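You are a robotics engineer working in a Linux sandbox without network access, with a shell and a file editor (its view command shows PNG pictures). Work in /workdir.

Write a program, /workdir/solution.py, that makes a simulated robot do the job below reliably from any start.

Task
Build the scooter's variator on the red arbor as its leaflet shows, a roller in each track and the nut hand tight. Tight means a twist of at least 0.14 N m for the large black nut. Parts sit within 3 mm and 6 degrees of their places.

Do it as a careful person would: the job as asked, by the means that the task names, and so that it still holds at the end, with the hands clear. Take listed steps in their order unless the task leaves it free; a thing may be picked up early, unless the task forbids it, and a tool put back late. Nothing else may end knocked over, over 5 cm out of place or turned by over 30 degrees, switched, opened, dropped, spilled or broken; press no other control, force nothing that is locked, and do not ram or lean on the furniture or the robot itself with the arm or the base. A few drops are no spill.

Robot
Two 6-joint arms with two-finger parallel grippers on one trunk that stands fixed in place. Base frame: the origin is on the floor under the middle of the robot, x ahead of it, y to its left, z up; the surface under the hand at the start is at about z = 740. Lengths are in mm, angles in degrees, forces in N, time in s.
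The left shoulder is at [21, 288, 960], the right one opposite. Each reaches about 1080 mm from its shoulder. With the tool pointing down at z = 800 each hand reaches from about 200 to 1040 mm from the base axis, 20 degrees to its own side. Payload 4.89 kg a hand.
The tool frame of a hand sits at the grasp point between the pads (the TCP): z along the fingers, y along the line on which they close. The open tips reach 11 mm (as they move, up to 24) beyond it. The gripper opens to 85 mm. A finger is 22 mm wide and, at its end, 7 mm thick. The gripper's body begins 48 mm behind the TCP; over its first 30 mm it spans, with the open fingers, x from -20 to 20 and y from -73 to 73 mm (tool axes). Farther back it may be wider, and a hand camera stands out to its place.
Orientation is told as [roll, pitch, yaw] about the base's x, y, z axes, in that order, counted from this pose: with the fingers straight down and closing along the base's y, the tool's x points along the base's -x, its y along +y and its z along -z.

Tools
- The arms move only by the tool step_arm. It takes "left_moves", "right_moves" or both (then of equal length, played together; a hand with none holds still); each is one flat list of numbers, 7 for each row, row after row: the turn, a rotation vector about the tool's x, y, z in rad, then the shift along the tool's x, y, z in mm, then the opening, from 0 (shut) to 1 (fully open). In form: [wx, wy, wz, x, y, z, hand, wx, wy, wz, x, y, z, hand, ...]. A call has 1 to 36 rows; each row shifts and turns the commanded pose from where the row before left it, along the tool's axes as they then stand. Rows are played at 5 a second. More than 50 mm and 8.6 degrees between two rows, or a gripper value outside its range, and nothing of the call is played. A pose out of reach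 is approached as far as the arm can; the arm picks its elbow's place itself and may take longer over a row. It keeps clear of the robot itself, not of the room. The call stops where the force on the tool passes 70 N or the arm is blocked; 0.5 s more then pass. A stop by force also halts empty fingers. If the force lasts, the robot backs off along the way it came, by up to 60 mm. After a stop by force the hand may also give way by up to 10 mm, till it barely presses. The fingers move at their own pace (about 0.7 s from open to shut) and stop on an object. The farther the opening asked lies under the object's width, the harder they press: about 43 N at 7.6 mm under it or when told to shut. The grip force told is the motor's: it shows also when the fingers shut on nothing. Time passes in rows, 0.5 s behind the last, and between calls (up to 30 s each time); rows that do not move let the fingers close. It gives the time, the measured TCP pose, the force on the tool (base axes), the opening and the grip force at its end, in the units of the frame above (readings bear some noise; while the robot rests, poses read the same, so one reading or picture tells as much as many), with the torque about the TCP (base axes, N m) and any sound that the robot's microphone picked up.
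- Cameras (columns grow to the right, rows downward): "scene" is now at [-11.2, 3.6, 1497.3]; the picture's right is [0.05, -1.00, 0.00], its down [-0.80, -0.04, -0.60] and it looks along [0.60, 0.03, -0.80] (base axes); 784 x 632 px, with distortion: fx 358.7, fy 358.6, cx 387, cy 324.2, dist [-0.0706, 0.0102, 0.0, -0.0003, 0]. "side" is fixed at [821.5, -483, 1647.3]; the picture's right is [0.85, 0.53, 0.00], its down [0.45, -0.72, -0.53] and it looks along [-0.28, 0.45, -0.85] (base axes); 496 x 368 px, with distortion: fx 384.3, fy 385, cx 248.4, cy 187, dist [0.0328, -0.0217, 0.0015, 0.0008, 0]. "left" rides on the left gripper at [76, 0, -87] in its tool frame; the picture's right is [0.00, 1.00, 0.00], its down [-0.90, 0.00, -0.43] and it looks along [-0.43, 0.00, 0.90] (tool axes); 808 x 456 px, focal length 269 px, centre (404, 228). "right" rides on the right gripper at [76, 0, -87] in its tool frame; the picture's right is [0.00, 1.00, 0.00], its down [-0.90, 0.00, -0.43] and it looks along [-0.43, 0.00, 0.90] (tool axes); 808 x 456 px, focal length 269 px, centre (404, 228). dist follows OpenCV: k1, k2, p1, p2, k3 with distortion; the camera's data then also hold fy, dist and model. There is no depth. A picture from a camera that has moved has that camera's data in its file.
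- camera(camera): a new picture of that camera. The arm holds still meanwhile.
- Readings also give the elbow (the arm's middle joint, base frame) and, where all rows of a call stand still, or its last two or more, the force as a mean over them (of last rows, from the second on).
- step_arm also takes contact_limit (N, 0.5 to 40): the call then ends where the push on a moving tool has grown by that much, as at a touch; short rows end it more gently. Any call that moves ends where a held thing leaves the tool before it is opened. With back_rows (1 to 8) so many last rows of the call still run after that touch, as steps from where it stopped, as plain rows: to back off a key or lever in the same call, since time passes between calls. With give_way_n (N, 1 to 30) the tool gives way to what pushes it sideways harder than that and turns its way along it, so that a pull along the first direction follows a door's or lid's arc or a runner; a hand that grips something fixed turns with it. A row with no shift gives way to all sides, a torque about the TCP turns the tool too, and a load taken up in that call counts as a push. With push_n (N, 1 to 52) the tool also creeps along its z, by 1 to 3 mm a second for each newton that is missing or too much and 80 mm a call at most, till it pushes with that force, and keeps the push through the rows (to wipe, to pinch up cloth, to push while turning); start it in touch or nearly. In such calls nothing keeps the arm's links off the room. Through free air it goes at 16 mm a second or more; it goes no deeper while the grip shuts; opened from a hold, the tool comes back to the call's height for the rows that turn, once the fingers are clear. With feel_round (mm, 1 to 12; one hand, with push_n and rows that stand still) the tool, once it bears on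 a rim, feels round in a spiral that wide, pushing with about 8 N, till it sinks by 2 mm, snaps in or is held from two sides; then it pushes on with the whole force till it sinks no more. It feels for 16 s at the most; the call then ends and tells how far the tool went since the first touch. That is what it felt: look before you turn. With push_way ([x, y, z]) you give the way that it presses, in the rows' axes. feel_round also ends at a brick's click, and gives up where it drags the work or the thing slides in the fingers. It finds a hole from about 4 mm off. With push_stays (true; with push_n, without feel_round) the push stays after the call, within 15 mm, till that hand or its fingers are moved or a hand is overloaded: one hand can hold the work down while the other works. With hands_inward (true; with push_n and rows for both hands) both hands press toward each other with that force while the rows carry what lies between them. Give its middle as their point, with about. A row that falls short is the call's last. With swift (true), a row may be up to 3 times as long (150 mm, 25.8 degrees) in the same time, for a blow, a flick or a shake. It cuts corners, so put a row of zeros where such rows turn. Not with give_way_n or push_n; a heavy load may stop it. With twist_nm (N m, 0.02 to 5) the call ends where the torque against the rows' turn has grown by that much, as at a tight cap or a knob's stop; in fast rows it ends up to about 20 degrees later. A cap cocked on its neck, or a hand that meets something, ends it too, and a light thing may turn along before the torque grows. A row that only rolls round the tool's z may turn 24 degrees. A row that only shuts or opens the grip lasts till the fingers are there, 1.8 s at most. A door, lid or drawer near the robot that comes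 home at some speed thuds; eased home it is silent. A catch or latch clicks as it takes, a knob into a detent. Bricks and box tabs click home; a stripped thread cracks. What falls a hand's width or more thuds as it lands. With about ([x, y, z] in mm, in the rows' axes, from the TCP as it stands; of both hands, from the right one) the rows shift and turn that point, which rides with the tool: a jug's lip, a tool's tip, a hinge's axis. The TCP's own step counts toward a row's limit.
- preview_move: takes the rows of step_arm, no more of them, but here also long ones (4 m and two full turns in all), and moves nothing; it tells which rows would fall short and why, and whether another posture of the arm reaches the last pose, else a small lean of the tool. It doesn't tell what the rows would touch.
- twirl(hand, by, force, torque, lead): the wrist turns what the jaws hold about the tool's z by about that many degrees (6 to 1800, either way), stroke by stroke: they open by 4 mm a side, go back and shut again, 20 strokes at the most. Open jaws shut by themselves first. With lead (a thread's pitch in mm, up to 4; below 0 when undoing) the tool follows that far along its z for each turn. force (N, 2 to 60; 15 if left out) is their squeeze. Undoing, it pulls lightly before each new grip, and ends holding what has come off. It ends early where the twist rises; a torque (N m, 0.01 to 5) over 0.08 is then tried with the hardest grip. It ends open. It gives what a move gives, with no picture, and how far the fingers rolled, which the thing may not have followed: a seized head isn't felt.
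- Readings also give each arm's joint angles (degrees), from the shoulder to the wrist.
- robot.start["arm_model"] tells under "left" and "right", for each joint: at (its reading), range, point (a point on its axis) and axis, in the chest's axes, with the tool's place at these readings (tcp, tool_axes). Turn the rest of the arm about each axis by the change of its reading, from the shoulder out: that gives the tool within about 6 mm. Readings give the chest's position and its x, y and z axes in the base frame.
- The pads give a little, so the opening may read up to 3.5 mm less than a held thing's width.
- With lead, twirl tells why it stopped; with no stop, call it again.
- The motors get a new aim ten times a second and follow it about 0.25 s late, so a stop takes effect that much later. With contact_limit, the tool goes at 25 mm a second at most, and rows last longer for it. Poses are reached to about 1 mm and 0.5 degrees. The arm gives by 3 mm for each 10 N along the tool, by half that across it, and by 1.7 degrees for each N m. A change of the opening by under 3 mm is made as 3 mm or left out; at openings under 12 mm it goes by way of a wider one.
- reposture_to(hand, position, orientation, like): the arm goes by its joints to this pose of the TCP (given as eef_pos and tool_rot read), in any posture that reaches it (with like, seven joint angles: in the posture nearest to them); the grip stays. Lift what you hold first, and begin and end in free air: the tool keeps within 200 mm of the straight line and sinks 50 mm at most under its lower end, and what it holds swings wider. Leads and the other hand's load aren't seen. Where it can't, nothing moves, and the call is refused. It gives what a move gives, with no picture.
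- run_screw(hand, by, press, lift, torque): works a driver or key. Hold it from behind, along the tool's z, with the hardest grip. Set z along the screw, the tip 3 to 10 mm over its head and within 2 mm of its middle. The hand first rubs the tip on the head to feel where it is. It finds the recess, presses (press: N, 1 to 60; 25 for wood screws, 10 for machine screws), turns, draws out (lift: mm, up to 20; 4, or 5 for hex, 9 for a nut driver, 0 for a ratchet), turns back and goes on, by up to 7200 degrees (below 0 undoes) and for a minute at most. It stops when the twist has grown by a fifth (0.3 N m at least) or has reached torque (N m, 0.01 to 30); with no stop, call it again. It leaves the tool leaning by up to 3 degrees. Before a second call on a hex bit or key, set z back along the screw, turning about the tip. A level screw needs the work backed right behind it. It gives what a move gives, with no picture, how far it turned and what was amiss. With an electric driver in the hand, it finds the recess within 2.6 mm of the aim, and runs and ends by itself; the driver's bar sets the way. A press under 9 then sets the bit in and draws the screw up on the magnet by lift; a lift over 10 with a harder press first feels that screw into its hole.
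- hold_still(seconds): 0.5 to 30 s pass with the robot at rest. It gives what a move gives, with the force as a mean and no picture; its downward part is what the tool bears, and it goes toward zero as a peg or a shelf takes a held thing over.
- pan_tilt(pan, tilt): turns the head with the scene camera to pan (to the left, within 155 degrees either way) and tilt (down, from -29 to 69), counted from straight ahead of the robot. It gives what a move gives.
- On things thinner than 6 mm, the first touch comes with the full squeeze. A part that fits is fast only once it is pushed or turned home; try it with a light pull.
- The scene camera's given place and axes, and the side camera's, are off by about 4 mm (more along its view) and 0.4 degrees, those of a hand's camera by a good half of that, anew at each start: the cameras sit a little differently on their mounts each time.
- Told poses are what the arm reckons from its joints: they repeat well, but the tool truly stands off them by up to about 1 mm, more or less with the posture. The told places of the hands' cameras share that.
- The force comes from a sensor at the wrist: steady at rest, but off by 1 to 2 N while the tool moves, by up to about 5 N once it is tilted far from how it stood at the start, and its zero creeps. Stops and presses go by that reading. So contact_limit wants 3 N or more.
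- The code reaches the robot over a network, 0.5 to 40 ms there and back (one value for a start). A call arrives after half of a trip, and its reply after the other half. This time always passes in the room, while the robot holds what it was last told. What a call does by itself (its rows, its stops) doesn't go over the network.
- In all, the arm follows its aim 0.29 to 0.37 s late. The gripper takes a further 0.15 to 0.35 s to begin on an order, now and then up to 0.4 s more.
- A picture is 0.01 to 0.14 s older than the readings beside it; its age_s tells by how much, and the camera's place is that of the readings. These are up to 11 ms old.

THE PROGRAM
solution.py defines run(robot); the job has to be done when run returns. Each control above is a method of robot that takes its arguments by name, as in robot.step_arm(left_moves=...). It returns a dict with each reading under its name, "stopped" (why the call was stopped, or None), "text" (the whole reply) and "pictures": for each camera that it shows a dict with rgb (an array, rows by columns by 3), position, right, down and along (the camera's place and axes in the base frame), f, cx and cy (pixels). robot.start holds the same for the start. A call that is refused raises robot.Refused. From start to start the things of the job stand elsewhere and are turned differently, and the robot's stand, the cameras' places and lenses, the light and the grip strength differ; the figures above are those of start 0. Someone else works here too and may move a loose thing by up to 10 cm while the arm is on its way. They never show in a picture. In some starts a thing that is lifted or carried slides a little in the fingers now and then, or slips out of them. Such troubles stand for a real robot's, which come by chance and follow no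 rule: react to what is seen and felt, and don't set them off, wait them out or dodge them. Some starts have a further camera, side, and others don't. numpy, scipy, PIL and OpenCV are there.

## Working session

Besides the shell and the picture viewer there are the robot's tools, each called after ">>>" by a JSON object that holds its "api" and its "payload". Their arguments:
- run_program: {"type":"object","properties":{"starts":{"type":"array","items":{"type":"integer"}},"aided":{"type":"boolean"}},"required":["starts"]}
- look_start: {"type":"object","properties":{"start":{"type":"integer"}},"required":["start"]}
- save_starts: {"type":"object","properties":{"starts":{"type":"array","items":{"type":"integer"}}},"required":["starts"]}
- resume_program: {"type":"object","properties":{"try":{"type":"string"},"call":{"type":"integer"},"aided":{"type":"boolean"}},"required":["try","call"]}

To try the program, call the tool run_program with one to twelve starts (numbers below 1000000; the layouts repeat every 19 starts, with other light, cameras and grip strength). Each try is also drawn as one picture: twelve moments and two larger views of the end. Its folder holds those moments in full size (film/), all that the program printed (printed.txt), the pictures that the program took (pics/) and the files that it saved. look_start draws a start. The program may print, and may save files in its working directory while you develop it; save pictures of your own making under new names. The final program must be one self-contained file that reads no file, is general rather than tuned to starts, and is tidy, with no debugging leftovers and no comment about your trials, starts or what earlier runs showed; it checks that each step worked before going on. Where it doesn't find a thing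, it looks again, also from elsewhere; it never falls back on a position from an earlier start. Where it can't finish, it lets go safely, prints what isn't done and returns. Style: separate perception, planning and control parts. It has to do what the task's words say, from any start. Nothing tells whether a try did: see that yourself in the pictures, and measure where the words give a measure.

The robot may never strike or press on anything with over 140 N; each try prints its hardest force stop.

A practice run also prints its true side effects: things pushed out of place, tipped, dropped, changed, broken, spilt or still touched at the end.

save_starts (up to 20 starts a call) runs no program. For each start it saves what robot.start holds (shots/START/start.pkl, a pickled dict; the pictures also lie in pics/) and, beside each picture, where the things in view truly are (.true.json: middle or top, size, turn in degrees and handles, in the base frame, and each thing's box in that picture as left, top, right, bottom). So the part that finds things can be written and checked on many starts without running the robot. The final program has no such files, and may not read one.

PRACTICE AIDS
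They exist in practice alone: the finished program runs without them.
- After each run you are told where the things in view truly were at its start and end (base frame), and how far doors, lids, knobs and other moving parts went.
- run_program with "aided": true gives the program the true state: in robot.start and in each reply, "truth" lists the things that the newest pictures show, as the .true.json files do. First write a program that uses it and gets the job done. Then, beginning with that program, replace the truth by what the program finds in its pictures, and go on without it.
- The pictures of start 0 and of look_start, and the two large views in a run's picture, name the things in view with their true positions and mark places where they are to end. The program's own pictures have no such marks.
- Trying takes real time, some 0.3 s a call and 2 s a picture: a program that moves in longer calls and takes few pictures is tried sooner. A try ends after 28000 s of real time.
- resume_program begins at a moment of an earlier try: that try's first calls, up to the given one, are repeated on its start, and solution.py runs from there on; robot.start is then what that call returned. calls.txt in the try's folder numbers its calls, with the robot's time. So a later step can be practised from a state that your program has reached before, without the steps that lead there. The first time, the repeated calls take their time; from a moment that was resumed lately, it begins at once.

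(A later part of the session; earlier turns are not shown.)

```bash
cd /workdir && ls && wc -l src/*.py *.py
```

```text
ba.py
dev.py
devlib.py
exp_arm.py
explore_head.py
mont.py
pics
runs
shots
solution.py
src
start0
t1.py
t2.py
t3.py
t4.py
t5.py
t6.py
tmp
   73 src/a_head.py
  189 src/b_views.py
  308 src/c_shapes.py
   46 ba.py
   19 dev.py
   26 devlib.py
   51 exp_arm.py
   38 explore_head.py
   17 mont.py
  142 solution.py
   21 t1.py
   23 t2.py
   49 t3.py
   46 t4.py
   12 t5.py
   18 t6.py
 1078 total
```

```bash
cd /workdir && cat src/a_head.py src/b_views.py
```

```text
"""Builds the scooter's variator on the red arbor, in the order of its leaflet.

The file has four parts: geometry, perception, planning and control.
Lengths are in mm, angles in degrees and forces in N.  A pose of a hand is the
vector [x, y, z, yaw, pitch, roll]; its yaw is not wrapped, since the wrist
cannot turn all the way round.
"""
from dataclasses import dataclass, field, replace
from functools import cached_property
from itertools import product

import cv2
import numpy as np
from scipy import ndimage
from scipy.spatial.transform import Rotation

# =============================================================================
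# Geometry
# =============================================================================

UP = np.array([0.0, 0.0, 1.0])
TOOL_DOWN = np.diag([-1.0, 1.0, -1.0])
SIDES = ("left", "right")


def turn(axes, *angles):
    """Rotation matrix for turns about the named axes (capitals: moving axes)."""
    return Rotation.from_euler(axes, angles if len(angles) > 1 else angles[0], degrees=True).as_matrix()


def unit(v):
    return v / np.maximum(np.linalg.norm(v, axis=-1, keepdims=True), 1e-9)


def heading(angle):
    a = np.radians(angle)
    return np.stack([np.cos(a), np.sin(a), np.zeros_like(a)], axis=-1)


def bearing(v):
    return np.degrees(np.arctan2(v[1], v[0]))


def wrap(angle, period=360.0):
    return (angle + period / 2) % period - period / 2


def apart(a, b):
    """Distance of two places, seen from above."""
    return float(np.hypot(a[0] - b[0], a[1] - b[1]))


def make_pose(place, yaw=0.0, pitch=0.0, roll=0.0):
    return np.array([*place, yaw, pitch, roll], float)


def tool_axes(pose):
    return turn("ZYX", *pose[3:]) @ TOOL_DOWN


def shifted(pose, by):
    return make_pose(pose[:3] + by, *pose[3:])


def at_height(pose, z):
    return make_pose([pose[0], pose[1], z], *pose[3:])


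def tip_reach(width):
    """How far the finger tips reach beyond the TCP at an opening."""
    return float(np.interp(width, [0, 13, 21, 30, 38.5, 48, 59, 72, 85],
                           [23.6, 24.1, 24.1, 23.5, 22.5, 21.1, 18.9, 15.4, 10.8]))


def box_corners(xs, ys, zs):
    return np.array(list(product(xs, ys, zs)), float)


def gripper_boxes(width):
    """The gripper as boxes in the tool frame: pads, their holders, knuckles, body."""
    inner, tip = width / 2, tip_reach(width)
    outer = 48 + 0.3 * width
    boxes = []
    for s in (-1, 1):
        boxes.append(((-11, 11), (s * inner, s * (inner + 7.5)), (tip - 38, tip)))
        boxes.append(((-14, 14), (s * (inner + 1), s * (inner + 24)), (tip - 62, tip - 30)))
        boxes.append(((-20, 20), (s * min(inner + 1, 22), s * outer), (-80, tip - 50)))
    boxes.append(((-22, 22), (-38, 38), (-80, -58)))
    return boxes


# =============================================================================
# Perception: pictures
# =============================================================================

class View:
    """A picture of a hand camera, with the pose and opening of that hand."""

    def __init__(self, picture, pose, width, mount=np.zeros(6)):
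        self.rgb = picture["rgb"].astype(np.float32)
        self.focal = picture["f"]
        self.centre = np.array([picture["cx"], picture["cy"]]) - 0.5
        self.size = np.array(self.rgb.shape[1::-1])
        self.pose, self.width = pose, width
        self.told_place = np.array(picture["position"], float)
        self.told_axes = Rotation.from_matrix(
            np.column_stack([picture[k] for k in ("right", "down", "along")])).as_matrix()
        self.remount(mount)
        self.hidden = self.gripper_mask()

    def remount(self, mount):
        """Corrects the told camera by a shift and a turn in its own axes."""
        self.place = self.told_place + self.told_axes @ mount[:3]
        self.axes = self.told_axes @ Rotation.from_rotvec(mount[3:], degrees=True).as_matrix()

    def pixels(self, points):
        q = (points - self.place) @ self.axes
        return q[..., :2] / np.maximum(q[..., 2:], 5.0) * self.focal + self.centre

    def on_level(self, pixels, z):
        """Where the rays through these pixels meet the height z."""
        flat = (np.asarray(pixels, float) - self.centre) / self.focal
        ray = flat @ self.axes[:, :2].T + self.axes[:, 2]
        return self.place + ray * ((z - self.place[2]) / ray[..., 2:])

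    def scale(self, point):
        """Pixels per mm at a point."""
        return self.focal / max((point - self.place) @ self.axes[:, 2], 5.0)

    def gripper_mask(self):
        mask = np.zeros(self.rgb.shape[:2], np.uint8)
        for box in gripper_boxes(self.width):
            corners = self.pixels(self.pose[:3] + box_corners(*box) @ tool_axes(self.pose).T)
            cv2.fillConvexPoly(mask, cv2.convexHull(corners.round().astype(np.int32)), 1)
        return cv2.dilate(mask, np.ones((3, 3), np.uint8)).astype(bool)

    def shows(self, pixels, points=None):
        """Which pixels lie in the picture and beside the gripper, or their points in front of it."""
        inside = np.all((pixels > 3) & (pixels < self.size - 4), axis=-1)
        spot = np.clip(pixels, 0, self.size - 1).round().astype(int)
        clear = ~self.hidden[spot[..., 1], spot[..., 0]]
        if points is not None:
            x, y, z = np.moveaxis((points - self.pose[:3]) @ tool_axes(self.pose), -1, 0)
            clear |= (np.abs(y) < self.width / 2 - 1) & (np.abs(x) < 15) & (np.abs(z) < tip_reach(self.width))
        return inside & clear

    def colours(self, pixels, image=None):
        image = self.rgb if image is None else image
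        grid = pixels.astype(np.float32).reshape(len(pixels), -1, 2)
        values = cv2.remap(image, grid, None, cv2.INTER_LINEAR, borderMode=cv2.BORDER_REPLICATE)
        return values.reshape(*pixels.shape[:-1], *image.shape[2:])

    @cached_property
    def slopes(self):
        """How clearly each pixel lies on an edge, for twelve directions of its normal."""
        tone = np.log(cv2.GaussianBlur(self.rgb, (0, 0), 0.7) + 25)
        gx, gy = (cv2.Sobel(tone, cv2.CV_32F, *d) / 8 for d in ((1, 0), (0, 1)))
        xx, xy, yy = ((a * b).mean(axis=2) for a, b in ((gx, gx), (gx, gy), (gy, gy)))
        power = xx + yy + 1e-9
        noise = max(6 * float(np.median(power[~self.hidden])), 0.02 ** 2)
        clear = power / (power + noise) * power / cv2.dilate(power, np.ones((3, 3), np.uint8))
        return np.stack([(255 * clear * ((c * c * xx + 2 * c * s * xy + s * s * yy) / power) ** 3).astype(np.uint8)
                         for c, s, _ in heading(np.arange(12) * 15.0).astype(np.float32)])

    @cached_property
    def broad_slopes(self):
        """The slopes, widened for a coarse search."""
        cross = cv2.getStructuringElement(cv2.MORPH_CROSS, (3, 3))
        return np.stack([cv2.GaussianBlur(cv2.dilate(s, cross), (3, 3), 0.6) for s in self.slopes])


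# =============================================================================
# Perception: fitting outlines to the edges in pictures
# =============================================================================

def line(a, b, step=1.5):
    """Points along a straight edge, each with its tangent."""
    a, b = np.array(a, float), np.array(b, float)
    count = max(1, int(np.linalg.norm(b - a) / step))
    points = a + (np.arange(count)[:, None] + 0.5) / count * (b - a)
    return np.hstack([points, np.tile(unit(b - a), (count, 1))])


def loop(corners, z, step=1.5):
    return np.vstack([line([*a, z], [*b, z], step) for a, b in zip(corners, np.roll(corners, -1, axis=0))])


def circle(radius, z, step=1.5):
    angles = np.linspace(0, 360, max(16, int(6.3 * radius / step)), endpoint=False)
    return np.hstack([radius * heading(angles) + z * UP, heading(angles + 90)])


def carried(outline, axes, place=0.0):
    return np.hstack([outline[:, :3] @ axes.T + place, outline[:, 3:] @ axes.T])


def in_picture(view, outline):
    """The pixels of an outline, and its normals there."""
    pixels = view.pixels(outline[:, :3])
    along = unit(view.pixels(outline[:, :3] + 0.2 * outline[:, 3:]) - pixels)
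    return pixels, along[:, ::-1] * [1, -1]


def slope_channels(normals):
    return np.round(np.degrees(np.arctan2(normals[:, 1], normals[:, 0])) / 15).astype(int) % 12


def edge_support(view, outline):
    """For each point of an outline, how clearly the picture has an edge there (0 to 1)."""
    pixels, normals = in_picture(view, outline)
    near = pixels[:, None] + np.array([-0.6, 0, 0.6])[:, None] * normals[:, None]
    spot = np.clip(near, 0, view.size - 1).round().astype(int)
    return view.slopes[slope_channels(normals)[:, None], spot[..., 1], spot[..., 0]].max(axis=1) / 255


def nearest_edges(view, outline, reach):
    """Looks across an outline for the picture's edges: their pixels, normals and weights."""
    pixels, normals = in_picture(view, outline)
    steps = np.arange(-reach - 1.5, reach + 1.6, 0.5)
    across = pixels[:, None] + steps[:, None] * normals[:, None]
    along = (normals[:, ::-1] * [1, -1])[:, None]
    profile = sum(view.colours(across + k * along) for k in (-1, 0, 1)) / 3
    rise = ndimage.gaussian_filter1d(profile, 1.3, axis=1, order=1, mode="nearest")
    strength = np.linalg.norm(rise, axis=2) / (profile.mean(axis=(1, 2))[:, None] + 25)
    middle = strength[:, 1:-1]
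    peaks = (middle >= strength[:, :-2]) & (middle > strength[:, 2:])
    merit = peaks * middle / (middle + 0.03) * np.exp(-0.5 * (steps[1:-1] / (0.7 * reach)) ** 2)
    best = merit.argmax(axis=1) + 1
    rows = np.arange(len(best))
    before, peak, after = (strength[rows, best + k] for k in (-1, 0, 1))
    fine = np.clip(0.5 * (before - after) / np.minimum(before - 2 * peak + after, -1e-9), -1, 1)
    weights = (merit.max(axis=1) > 0) * peak ** 2 / (peak ** 2 + 0.025 ** 2)
    return pixels + (steps[best] + 0.5 * fine)[:, None] * normals, normals, weights


def fit_outlines(tracks, start, spread, reaches=(4, 2.5, 1.5, 1.5)):
    """Finds the parameters at which outlines lie on the edges of their pictures.

    tracks(p) lists (view, placed) for what is visible at the parameters p, where placed(q)
    gives that outline at parameters q.  spread tells how far each may stray from its start.
    """
    start, spread = np.array(start, float), np.array(spread, float)
    p = start.copy()
    for reach in reaches:
        found = [(view, placed, nearest_edges(view, placed(p), reach))
                 for view, placed in tracks(p) if len(placed(p))]
        if not found:
            break
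        weights = np.concatenate([edges[2] for _, _, edges in found])

        def gaps(q):
            return np.concatenate([((view.pixels(placed(q)[:, :3]) - spots) * normals).sum(axis=1)
                                   for view, placed, (spots, normals, _) in found])

        for _ in range(4):
            gap = gaps(p)
            slope = np.column_stack([(gaps(p + 0.01 * e) - gap) / 0.01 for e in np.eye(len(p))])
            trust = weights / (1 + (gap / (0.25 * reach)) ** 2)
            p = p - np.linalg.solve(slope.T @ (trust[:, None] * slope) + np.diag(spread ** -2),
                                    slope.T @ (trust * gap) + (p - start) / spread ** 2)
    return p
```

```bash
cd /workdir && cat src/c_shapes.py
```

```text
# =============================================================================
# Perception: the shapes of the parts
# =============================================================================

@dataclass
class Piece:
    """A body: its sharp edges, its round walls (radius, foot, top) and a test for being inside."""
    edges: np.ndarray
    walls: list
    holds: object


def section(*polygons):
    """A test for lying within a plane figure; further polygons are holes in the first."""
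    cell, low = 0.2, np.min(polygons[0], axis=0) - 1.0
    cells = [np.round((np.array(p) - low) / cell).astype(np.int32) for p in polygons]
    grid = np.zeros(cells[0].max(axis=0)[::-1] + 6, np.uint8)
    cv2.fillPoly(grid, cells, 1)
    grid = cv2.erode(grid, np.ones((3, 3), np.uint8)).astype(bool)

    def holds(a, b):
        return grid[np.clip((b - low[1]) / cell + 0.5, 0, grid.shape[0] - 1).astype(int),
                    np.clip((a - low[0]) / cell + 0.5, 0, grid.shape[1] - 1).astype(int)]
    return holds


def lathe(profile, rims=None, step=1.5):
    """A turned body from its profile of (radius, height); rims are the corners that show."""
    inside = section(profile)
    walls = [(a[0], a[1], b[1]) for a, b in zip(profile, profile[1:]) if a[0] == b[0] and b[1] > a[1] + 4]
    edges = np.vstack([circle(r, z, step) for r, z in rims or profile])
    return Piece(edges, walls, lambda x, y, z: inside(np.hypot(x, y), z))


def prism(corners, foot, top, bore=None, upright_edges=True, step=1.5):
    corners = np.array(corners, float)
    edges = [loop(corners, z, step) for z in (foot, top)]
    if upright_edges:
        edges += [line([*c, foot], [*c, top], step) for c in corners]
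    holes = []
    if bore:
        edges += [circle(bore, z, step) for z in (foot, top)]
        holes = [circle(bore, 0)[:, :2]]
    inside = section(corners, *holes)
    return Piece(np.vstack(edges), [], lambda x, y, z: inside(x, y) & (z > foot + 0.2) & (z < top - 0.2))


def markings(edges, angles):
    """Edges without a body, repeated round the axis."""
    return Piece(np.vstack([carried(np.vstack(edges), turn("z", a)) for a in angles]), [], None)


@dataclass(frozen=True)
class Rest:
    """A way to lie on a level surface: the axes, the middle's height and the period of the yaw."""
    axes: np.ndarray
    height: float
    period: float


class Shape:
    """A kind of part.  Its pieces stand on z = 0; its own frame lies at half its height."""

    def __init__(self, name, radius, height, period, *pieces, other_rests=()):
        self.name, self.radius, self.height = name, radius, height
        self.pieces = pieces
        self.edges = carried(np.vstack([p.edges for p in pieces]), np.eye(3), -UP * height / 2)
        self.rests = (Rest(np.eye(3), height / 2, period), *other_rests)

    def holds(self, points):
        x, y, z = np.moveaxis(points + UP * self.height / 2, -1, 0)
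        return np.any([p.holds(x, y, z) for p in self.pieces if p.holds], axis=0)

    def hides(self, points, eye):
        """Which points this shape hides from an eye, all in its own frame."""
        rays = unit(eye - points)
        nearest = -(points * rays).sum(axis=1)
        span = np.hypot(self.radius, self.height / 2)
        begin = np.maximum(nearest - span, 0.6)
        steps = begin[:, None] + np.linspace(0, 1, 40) ** 1.5 * np.maximum(nearest + span - begin, 0)[:, None]
        return self.holds(points[:, None] + steps[..., None] * rays[:, None]).any(axis=1)

    def outline_from(self, eye):
        """The edges and contours that an eye in the shape's frame sees."""
        lines = [self.edges]
        for radius, foot, top in (w for p in self.pieces for w in p.walls):
            if np.hypot(*eye[:2]) > 1.5 * radius:
                spread = np.degrees(np.arccos(radius / np.hypot(*eye[:2])))
                for side in (-1, 1):
                    at = radius * heading(bearing(eye) + side * spread) - UP * self.height / 2
                    lines.append(line(at + foot * UP, at + top * UP))
        outline = np.vstack(lines)
        end_on = np.abs((unit(eye - outline[:, :3]) * outline[:, 3:]).sum(axis=1)) > 0.95
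        return outline[~end_on & ~self.hides(outline[:, :3], eye)]


def ring(name, radius, bore, height, **more):
    return Shape(name, radius, height, 0,
                 lathe([(bore, 0), (radius, 0), (radius, height), (bore, height)]), **more)


def round_about(radii_and_angles, angles):
    return np.array([r * heading(a + b)[:2] for a in angles for r, b in radii_and_angles])


def u_form(half_width):
    return [(-7.15, -half_width), (7.15, -half_width), (7.15, -2.35), (-0.4, -2.35),
            (-0.4, 2.35), (7.15, 2.35), (7.15, half_width), (-7.15, half_width)]


RIBS = (0, 120, 240)
TRACKS = (30, 90, 150, 210, 270, 330)
NOTCH = [(50.7, -7.7), (38.4, -10.2), (38.4, 10.2), (50.7, 7.7)]

ARBOR = Shape(
    "arbor", 95, 142.3, 90,
    prism(round_about([(94.3, 45)], (0, 90, 180, 270)), 0, 10, upright_edges=False, step=6),
    lathe([(0, 10), (18.5, 10), (18.5, 35.4), (7, 35.4), (7, 122), (6, 122), (6, 141.3), (5, 142.3), (0, 142.3)],
          rims=[(18.5, 35.4)], step=3),
    markings([circle(5, 142.3, 0.7)], [0]))
FACE = Shape(
    "pulley face", 56, 33.6, 0,
    lathe([(7.4, 0), (50, 0), (50, 10), (56, 10), (56, 13), (15, 24), (15, 33.6), (7.4, 33.6)],
          rims=[(56, 13), (15, 33.6), (7.4, 33.6)], step=2.5))
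CUP = Shape(
    "roller cup", 56, 40, 120,
    lathe([(12.1, 0), (18, 0), (56, 11), (56, 29), (52.5, 29), (52.5, 15), (18, 7), (18, 26), (12.1, 26)],
          rims=[(56, 29), (52.5, 29), (18, 26), (12.1, 26)], step=4),
    markings([line([24, y, 18], [48, y, 23.2], 4) for y in (-9.9, -8.1, 8.1, 9.9)], TRACKS),
    markings([line([r, y, 26], [r, y, 39], 1.5) for r, y in ((43.6, 1.4), (43.6, -1.4), (50, 1.4), (50, -1.4))]
             + [line([43.8, y, 39.5], [49.8, y, 39.5], 1) for y in (-1.3, 1.3)], RIBS))
PLATE = Shape(
    "ramp plate", 51, 11.6, 120,
    prism(round_about(NOTCH + [(50.7, a) for a in np.linspace(7.7, 112.3, 24)[1:-1]], RIBS), 0, 2.5,
          upright_edges=False),
    lathe([(7.65, 2.5), (13, 2.5), (13, 11.6), (7.65, 11.6)], rims=[(13, 11.6), (7.65, 11.6)]))
GEAR = Shape(
    "starter gear", 28, 10, 360 / 22,
    prism(round_about([(24.6, -5.3), (27.9, -3.1), (27.9, 3.1), (24.6, 5.3)], np.arange(22) * 360 / 22),
          0, 10, bore=7.5, upright_edges=False))
SHIM = ring("copper shim", 15.3, 8.2, 2)
WASHER = ring("gold washer", 13.3, 6.8, 3)
SLEEVE = ring("drive sleeve", 11.8, 7.6, 30, other_rests=[Rest(turn("y", 90), 11.8, 180)])
ROLLER = ring("roller", 9, 3, 14, other_rests=[Rest(turn("y", 90), 9, 180)])
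NUT = Shape(
    "nut", 11, 12, 60, prism(round_about([(11, 0)], range(0, 360, 60)), 0, 12, bore=5.8),
    other_rests=[Rest(turn("x", 90), 9.5, 180)])
SLIDE = Shape(
    "slide piece", 12, 17.5, 360, prism(u_form(9.55), 6, 17.5), prism(u_form(6.3), 0, 6),
    other_rests=[Rest(turn("y", 90), 7.15, 360), Rest(turn("y", -90), 7.15, 360),
                 Rest(turn("x", 90), 9.55, 360), Rest(turn("x", -90), 9.55, 360),
                 Rest(turn("x", 180), 8.75, 360)])


@dataclass
class Thing:
    """A shape at a place (its middle), with how well the pictures bear that out."""
    shape: Shape
    place: np.ndarray
    axes: np.ndarray = field(default_factory=lambda: np.eye(3))
    support: float = 0.0

    @property
    def yaw(self):
        return bearing(self.axes[:, 0])

    @property
    def tilt(self):
        return np.degrees(np.arccos(np.clip(self.axes[2, 2], -1, 1)))

    def local(self, points):
        return (points - self.place) @ self.axes

    def point(self, x, y, z):
        """A point of the thing, its height counted from the thing's foot."""
        return self.place + self.axes @ [x, y, z - self.shape.height / 2]

    def outline(self, view, covers=()):
        """What a view sees of the thing, in the thing's frame."""
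        own = self.shape.outline_from(self.local(view.place))
        points = own[:, :3] @ self.axes.T + self.place
        seen = view.shows(view.pixels(points), points)
        for other in covers:
            seen &= ~other.shape.hides(other.local(points), other.local(view.place))
        return own[seen]

    def moved(self, by, frame=np.eye(3)):
        """The thing shifted and turned about its middle by a vector of six, in a frame's axes."""
        spin = Rotation.from_rotvec(frame @ by[3:], degrees=True).as_matrix()
        return replace(self, place=self.place + frame @ by[:3], axes=spin @ self.axes)


def rated(thing, views, covers=()):
    """The thing with the share of its outline that the views bear out."""
    values = np.concatenate([edge_support(v, carried(thing.outline(v, covers), thing.axes, thing.place))
                             for v in views])
    return replace(thing, support=float(values.sum() / max(len(values), 25)))


def refined(thing, views, spread, frame=np.eye(3), covers=(), reaches=(3, 2, 1.5, 1.5)):
    """Fits a thing to the views; spread is how far it may shift and turn, in a frame's axes."""
    def placed(outline):
        def at(q):
            now = thing.moved(q, frame)
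            return carried(outline, now.axes, now.place)
        return at

    def tracks(p):
        return [(v, placed(thing.moved(p, frame).outline(v, covers))) for v in views]

    best = fit_outlines(tracks, np.zeros(6), np.maximum(spread, 1e-3), reaches)
    return rated(thing.moved(best, frame), views, covers)


def best_shift(thing, views, shifts, covers=()):
    """The thing at that one of the shifts where its outline meets the most edges."""
    total, count = np.zeros(len(shifts)), 0
    for view in views:
        outline = carried(thing.outline(view, covers), thing.axes, thing.place)
        outline = outline[::max(1, len(outline) // 70)]
        if len(outline):
            channels = slope_channels(in_picture(view, outline)[1])
            spots = np.clip(view.pixels(outline[:, :3] + shifts[:, None]), 0, view.size - 1).round().astype(int)
            total += view.broad_slopes[channels, spots[..., 1], spots[..., 0]].sum(axis=1)
            count += len(outline)
    return replace(thing, place=thing.place + shifts[total.argmax()], support=total.max() / max(count, 25))


def located(shape, views, near, level, radius, rests=None, covers=(), keep=4):
    """The best fit of a shape that rests on a level, within a radius of a place."""
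    step = 1.6 / max(v.scale(np.array([near[0], near[1], level])) for v in views)
    ticks = np.arange(-np.ceil(radius / step), np.ceil(radius / step) + 1) * step
    shifts = np.array([(x, y, 0) for x in ticks for y in ticks if np.hypot(x, y) <= radius + step / 2])
    guesses = []
    for rest in rests or shape.rests:
        count = max(1, round(rest.period / min(12, np.degrees(2 * step / shape.radius))))
        tries = [best_shift(Thing(shape, np.array([near[0], near[1], level + rest.height]),
                                  turn("z", k * rest.period / count) @ rest.axes), views, shifts, covers)
                 for k in range(count)]
        guesses += [t for k, t in enumerate(tries)
                    if t.support >= max(tries[k - 1].support, tries[(k + 1) % count].support)]
    guesses.sort(key=lambda t: -t.support)
    fits = [refined(t, views, [2, 2, 0.7, 0.3, 0.3, 6], covers=covers) for t in guesses[:keep]]
    return max(fits, key=lambda t: t.support)


# =============================================================================
# Perception: how a hand camera sits on its mount
# =============================================================================

def pad_outline(view):
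    """The contours of the finger pads, in the base frame."""
    inner, outer, tip = view.width / 2 + 0.17, view.width / 2 + 6.5, tip_reach(view.width)
    lines = []
    for s in (-1, 1):
        lines += [line([11, s * (inner + 1), tip - 3], [11, s * (outer - 1), tip - 3], 0.5),
                  line([11, s * outer, tip - 5], [11, s * outer, tip - 13]),
                  line([6, s * inner, tip + 0.7], [-6, s * inner, tip + 0.7]),
                  line([-11, s * inner, tip - 6], [-11, s * inner, tip - 34], 2)]
    return carried(np.vstack(lines), tool_axes(view.pose), view.pose[:3])


def mount_tracks(views, arbor=None):
    """Tracks for fit_outlines: six parameters of the mount, then shift and yaw of the arbor."""
    def arbor_at(q):
        return arbor.moved(np.array([*q[6:9], 0, 0, q[9]]))

    def placed(view, outline, on_arbor):
        def at(q):
            view.remount(q[:6])
            return carried(outline, arbor_at(q).axes, arbor_at(q).place) if on_arbor else outline
        return at

    def tracks(p):
        for view in views:
            view.remount(p[:6])
        return ([(v, placed(v, pad_outline(v), False)) for v in views]
                + [(v, placed(v, arbor_at(p).outline(v), True)) for v in views if arbor])
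    return tracks, arbor_at


def mount_from_pads(views):
    """A first correction of a hand camera, from where its own open fingers show."""
    ticks = np.arange(-9, 9.1, 0.75)
    shifts = np.array(list(product(ticks, ticks, np.arange(-10, 10.1, 1.0))))
    total = np.zeros(len(shifts))
    for view in views:
        view.remount(np.zeros(6))
        outline = pad_outline(view)
        pixels = view.pixels(outline[:, :3] - (shifts @ view.axes.T)[:, None])
        spots = np.clip(pixels, 0, view.size - 1).round().astype(int)
        total += view.broad_slopes[slope_channels(in_picture(view, outline)[1]), spots[..., 1], spots[..., 0]].sum(axis=1)
    start = [*shifts[total.argmax()], 0, 0, 0]
    mount = fit_outlines(mount_tracks(views)[0], start, [3, 3, 3, 0.03, 0.03, 0.03], (3, 2, 1.5))
    for view in views:
        view.remount(mount)
    return mount


def mount_and_arbor(views, mount, arbor):
    """Fits the camera's mount and the arbor together, to views from several sides."""
    tracks, arbor_at = mount_tracks(views, arbor)
    best = fit_outlines(tracks, [*mount, 0, 0, 0, 0], [1, 1, 1, 0.3, 0.3, 0.3, 3, 3, 2, 3], (3, 2, 1.5, 1.5))
    for view in views:
        view.remount(best[:6])
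    return best[:6], rated(arbor_at(best), views)
```

```bash
cd /workdir && cat dev.py mont.py exp_arm.py t6.py solution.py
```

```text
import sys,glob,pickle,time
from mont import *
def use(*mods):
    src=''.join(open(f).read() for f in sorted(glob.glob('src/*.py')) if not mods or f[4] in mods)
    open('tmp/_all.py','w').write(src)
    sys.path.insert(0,'tmp'); sys.modules.pop('_all',None)
    import _all
    sys.modules['__main__'].__dict__.update({k:v for k,v in vars(_all).items() if not k.startswith('__')})
    return _all
def draw(view,outlines,centre,w=120,h=None,k=4,text=None,g=0.7):
    h=h or w
    c=view.pixels(np.array(centre,float)) if len(centre)==3 else np.array(centre,float)
    im=gam(crop(view.rgb[...,::-1].astype(np.uint8).copy(),c[0],c[1],w,h,k),g)
    for o,col in zip(outlines,[(0,0,255),(0,255,0),(255,0,255),(255,255,0)]*9):
        for q in view.pixels(o[:,:3]):
            cv2.circle(im,tuple(((q-c+[w/2,h/2])*k*4).round().astype(int)),3,col,-1,cv2.LINE_AA,2)
    im=im[::-1,::-1].copy()
    if text: cv2.putText(im,text,(4,14),0,0.45,(0,255,255),1)
    return im
import pickle,cv2,numpy as np
def crop(im,cx,cy,w,h,k):
    M=np.array([[k,0,-(cx-w/2)*k],[0,k,-(cy-h/2)*k]],float)
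    return cv2.warpAffine(im,M,(int(w*k),int(h*k)),flags=cv2.INTER_CUBIC)
def grid(ims,n):
    h=max(i.shape[0] for i in ims);w=max(i.shape[1] for i in ims)
    ims=[cv2.copyMakeBorder(i if i.ndim==3 else cv2.cvtColor(i,cv2.COLOR_GRAY2BGR),0,h-i.shape[0],0,w-i.shape[1],0) for i in ims]
    while len(ims)%n: ims.append(ims[0]*0)
    return np.vstack([np.hstack(ims[i:i+n]) for i in range(0,len(ims),n)])
def load(f):
    r=pickle.load(open(f,'rb'));return list(r['pictures'].values())[0]
def gam(im,g=0.7): return (255*(im/255.)**g).astype(np.uint8)
def data(run):
    d=pickle.load(open(f'runs/{run}/data.pkl','rb'))
    for p in d['pics'].values(): p['rgb']=cv2.imdecode(p['rgb'],1)
    return d
def bgr(p): return p['rgb'][::-1,::-1,::-1].copy()
import pickle
class Arm:
    def __init__(s,robot,side):
        s.robot=robot;s.side=side;s.reply=robot.start;s.opening=s.read('grip_width')
        s.aim=make_pose(s.read('eef_pos'),*s.read('tool_rot')[::-1])
    def read(s,k): return s.reply[s.side+'_'+k]
    @property
    def pose(s):
        r,p,y=s.read('tool_rot')
        return make_pose(s.read('eef_pos'),s.aim[3]+wrap(y-s.aim[3]),p,r)
    def move(s,goal,mm=45,deg=8,opening=None,**kw):
        if opening is not None: s.opening=opening
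        d=goal-s.aim
        n=int(max(1,np.ceil(np.linalg.norm(d[:3])/mm),np.ceil(np.abs(d[3:]).sum()/deg)))
        way=[s.aim+d*i/n for i in range(n+1)]
        for k in range(0,n,36):
            rows=[]
            for a,b in zip(way[k:k+36],way[k+1:k+37]):
                A=tool_axes(a)
                rows+=[*Rotation.from_matrix(A.T@tool_axes(b)).as_rotvec(),*(A.T@(b-a)[:3]),min(1,s.opening/85)]
            s.reply=s.robot.step_arm(**{s.side+'_moves':[float(v) for v in rows]},**kw)
            if s.reply['stopped']:
                t=np.clip((s.pose-way[0])@d/max(d@d,1e-9),0,1); s.aim=way[0]+t*d; break
            s.aim=b
        if not s.reply['stopped'] and not kw:
            e=s.pose-s.aim;lim=np.array([.9,.9,.9,.45,.45,.45]);s.aim=s.aim+e-np.clip(e,-lim,lim)
        return s.reply['stopped']
    def rest(s,n=1,opening=None):
        if opening is not None: s.opening=opening
        s.reply=s.robot.step_arm(**{s.side+'_moves':[0,0,0,0,0,0,float(min(1,s.opening/85))]*n})
    def log(s,*a): print(*a,s.side[0],s.pose.round(1).tolist(),'F',s.read('force'),'w',s.read('grip_width'),s.read('grip_force'),'t',s.reply['clock'],(s.reply['stopped'] or '')[:60])
DATA={'pics':{}}
def shot(A,name):
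    A.rest()
    r=A.robot.camera(camera=A.side);p=dict(r['pictures'][A.side]);p['pose']=A.pose;p['width']=A.read('grip_width');p['side']=A.side
    q=dict(p);q['rgb']=cv2.imencode('.png',p['rgb'])[1]
    DATA['pics'][name]=q
    for t in r.get('truth',[]): DATA.setdefault('truth',{})[(t['name'],tuple(t['centre']))]=t
    return p
def save(): pickle.dump(DATA,open('data.pkl','wb'))
def rough_arbor(robot):
    c=robot.start['pictures']['scene'];im=c['rgb'].astype(float)+8
    m=((im[...,0]/im[...,1]>1.9)&(im[...,0]>50)).astype(np.uint8)
    m=cv2.morphologyEx(m,cv2.MORPH_CLOSE,np.ones((5,5)))
    n,lab,st,ce=cv2.connectedComponentsWithStats(m)
    k=1+np.argmax(st[1:,4]); ys,xs=np.nonzero(lab==k)
    K=np.array([[c['f'],0,c['cx']],[0,c.get('fy',c['f']),c['cy']],[0,0,1]])
    n=cv2.undistortPoints(np.c_[xs,ys].astype(float).reshape(-1,1,2),K,np.array(c['dist'],float)).reshape(-1,2)
    r=n[:,:1]*c['right']+n[:,1:]*c['down']+c['along']
    P=(c['position']+r*((750-c['position'][2])/r[:,2:]))[:,:2].astype(np.float32)
    return np.array(cv2.minAreaRect(P)[0])
from dev import *
use('a','b','c')
BA=pickle.load(open('tmp/ba.pkl','rb'))
for s in (1,2,5,9,13):
    d=data(f'006_start{s}')
    for side in SIDES:
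        t=time.time()
        vs=[View(p,p['pose'],p['width']) for n,p in d['pics'].items() if n.startswith('survey') and p['side']==side][:3]
        m0=mount_from_pads(vs)
        va=[View(p,p['pose'],p['width'],m0) for n,p in d['pics'].items() if n.startswith('arbor_'+side)]
        a=located(ARBOR,va[:1],d['arb'],740,12)
        m,a2=mount_and_arbor([va[i] for i in (0,2,4)],m0,a)
        r=[]
        for v in va:
            v.remount(m)
            o=circle(5,142.3/2,.7)
            q=fit_outlines(lambda p:[(v,lambda q:carried(o,np.eye(3),a2.place+[*q,0]))],[0,0],[2,2],(2,1.5));r.append(q)
        print(s,side,(m0-BA[s,side][:6]).round(1),(m-BA[s,side][:6]).round(2),a.point(0,0,0).round(1),a2.point(0,0,0).round(1),'%.2f %.1fs'%(a2.support,time.time()-t),np.linalg.norm(r,axis=1).round(1))
"""Builds the scooter's variator on the red arbor, in the order of its leaflet.

The file has four parts: geometry, perception, planning and control.
Lengths are in mm, angles in degrees and forces in N.  A pose of a hand is the
vector [x, y, z, yaw, pitch, roll]; its yaw is not wrapped, since the wrist
cannot turn all the way round.
"""
from dataclasses import dataclass, field, replace
from itertools import product

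import cv2
import numpy as np
from scipy import ndimage
from scipy.optimize import least_squares
from scipy.spatial.transform import Rotation

# =============================================================================
# Geometry
# =============================================================================

UP = np.array([0.0, 0.0, 1.0])
TOOL_DOWN = np.diag([-1.0, 1.0, -1.0])
SIDES = ("left", "right")


def turn(axes, *angles):
    """Rotation matrix for turns about the named axes (capitals: moving axes)."""
    return Rotation.from_euler(axes, angles if len(angles) > 1 else angles[0], degrees=True).as_matrix()


def unit(v):
    return v / np.maximum(np.linalg.norm(v, axis=-1, keepdims=True), 1e-9)


def heading(angle):
    a = np.radians(angle)
    return np.stack([np.cos(a), np.sin(a), np.zeros_like(a)], axis=-1)


def bearing(v):
    return np.degrees(np.arctan2(v[1], v[0]))


def wrap(angle, period=360.0):
    return (angle + period / 2) % period - period / 2


def apart(a, b):
    """Distance of two places, seen from above."""
    return float(np.hypot(a[0] - b[0], a[1] - b[1]))


def make_pose(place, yaw=0.0, pitch=0.0, roll=0.0):
    return np.array([*place, yaw, pitch, roll], float)


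def tool_axes(pose):
    return turn("ZYX", *pose[3:]) @ TOOL_DOWN


def shifted(pose, by):
    return make_pose(pose[:3] + by, *pose[3:])


def at_height(pose, z):
    return make_pose([pose[0], pose[1], z], *pose[3:])


def tip_reach(width):
    """How far the finger tips reach beyond the TCP at an opening."""
    return float(np.interp(width, [0, 13, 21, 30, 38.5, 48, 59, 72, 85],
                           [23.6, 24.1, 24.1, 23.5, 22.5, 21.1, 18.9, 15.4, 10.8]))

import pickle
class Arm:
    def __init__(s,robot,side):
        s.robot=robot;s.side=side;s.reply=robot.start;s.opening=s.read('grip_width')
        s.aim=make_pose(s.read('eef_pos'),*s.read('tool_rot')[::-1])
    def read(s,k): return s.reply[s.side+'_'+k]
    @property
    def pose(s):
        r,p,y=s.read('tool_rot')
        return make_pose(s.read('eef_pos'),s.aim[3]+wrap(y-s.aim[3]),p,r)
    def move(s,goal,mm=45,deg=8,opening=None,**kw):
        if opening is not None: s.opening=opening
        d=goal-s.aim
        n=int(max(1,np.ceil(np.linalg.norm(d[:3])/mm),np.ceil(np.abs(d[3:]).sum()/deg)))
        way=[s.aim+d*i/n for i in range(n+1)]
        for k in range(0,n,36):
            rows=[]
            for a,b in zip(way[k:k+36],way[k+1:k+37]):
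                A=tool_axes(a)
                rows+=[*Rotation.from_matrix(A.T@tool_axes(b)).as_rotvec(),*(A.T@(b-a)[:3]),min(1,s.opening/85)]
            s.reply=s.robot.step_arm(**{s.side+'_moves':[float(v) for v in rows]},**kw)
            if s.reply['stopped']:
                t=np.clip((s.pose-way[0])@d/max(d@d,1e-9),0,1); s.aim=way[0]+t*d; break
            s.aim=b
        if not s.reply['stopped'] and not kw:
            e=s.pose-s.aim;lim=np.array([.9,.9,.9,.45,.45,.45]);s.aim=s.aim+e-np.clip(e,-lim,lim)
        return s.reply['stopped']
    def rest(s,n=1,opening=None):
        if opening is not None: s.opening=opening
        s.reply=s.robot.step_arm(**{s.side+'_moves':[0,0,0,0,0,0,float(min(1,s.opening/85))]*n})
    def log(s,*a): print(*a,s.side[0],s.pose.round(1).tolist(),'F',s.read('force'),'w',s.read('grip_width'),s.read('grip_force'),'t',s.reply['clock'],(s.reply['stopped'] or '')[:60])
DATA={'pics':{}}
def shot(A,name):
    A.rest()
    r=A.robot.camera(camera=A.side);p=dict(r['pictures'][A.side]);p['pose']=A.pose;p['width']=A.read('grip_width');p['side']=A.side
    q=dict(p);q['rgb']=cv2.imencode('.png',p['rgb'])[1]
    DATA['pics'][name]=q
    for t in r.get('truth',[]): DATA.setdefault('truth',{})[(t['name'],tuple(t['centre']))]=t
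    return p
def save(): pickle.dump(DATA,open('data.pkl','wb'))
def rough_arbor(robot):
    c=robot.start['pictures']['scene'];im=c['rgb'].astype(float)+8
    m=((im[...,0]/im[...,1]>1.9)&(im[...,0]>50)).astype(np.uint8)
    m=cv2.morphologyEx(m,cv2.MORPH_CLOSE,np.ones((5,5)))
    n,lab,st,ce=cv2.connectedComponentsWithStats(m)
    k=1+np.argmax(st[1:,4]); ys,xs=np.nonzero(lab==k)
    K=np.array([[c['f'],0,c['cx']],[0,c.get('fy',c['f']),c['cy']],[0,0,1]])
    n=cv2.undistortPoints(np.c_[xs,ys].astype(float).reshape(-1,1,2),K,np.array(c['dist'],float)).reshape(-1,2)
    r=n[:,:1]*c['right']+n[:,1:]*c['down']+c['along']
    P=(c['position']+r*((750-c['position'][2])/r[:,2:]))[:,:2].astype(np.float32)
    return np.array(cv2.minAreaRect(P)[0])
def run(robot):
    L=Arm(robot,'left');Rr=Arm(robot,'right')
    arb=rough_arbor(robot);DATA['arb']=arb
    Rr.move(make_pose([430,-520,1100]))
    for A,sg in ((L,1),(Rr,-1)):
        for y,xs in ((sg*130+30,(480,660,840)),(sg*350+30,(840,660,480))):
            for x in xs:
                A.move(make_pose([x,y,1040])); shot(A,'survey_%d_%d'%(x,y))
        A.move(make_pose([380,sg*100,900]))
        for o in (85,40,15):
            A.rest(4,o);shot(A,'fingers_%s_%g'%(A.side,o))
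        A.move(make_pose([450,sg*100,1000]),opening=85)
        A.move(make_pose([*arb,1000]))
        for i,(dx,dy,z,yaw,pitch) in enumerate([(0,0,905,0,0),(0,0,905,-60,0),(0,0,905,-120,0),(0,0,905,60,0),(0,0,905,110,0),(30,0,915,0,25),(-10,0,910,0,-25),(0,-10,910,80,-25),(0,40,960,0,10),(0,-40,960,0,10)]):
            A.move(make_pose([arb[0]+dx,arb[1]+dy,z],yaw,pitch)); shot(A,'arbor_%s_%d'%(A.side,i))
        A.move(make_pose([*arb,1000]))
        A.move(make_pose([430,sg*520,1100]))
    save()
```

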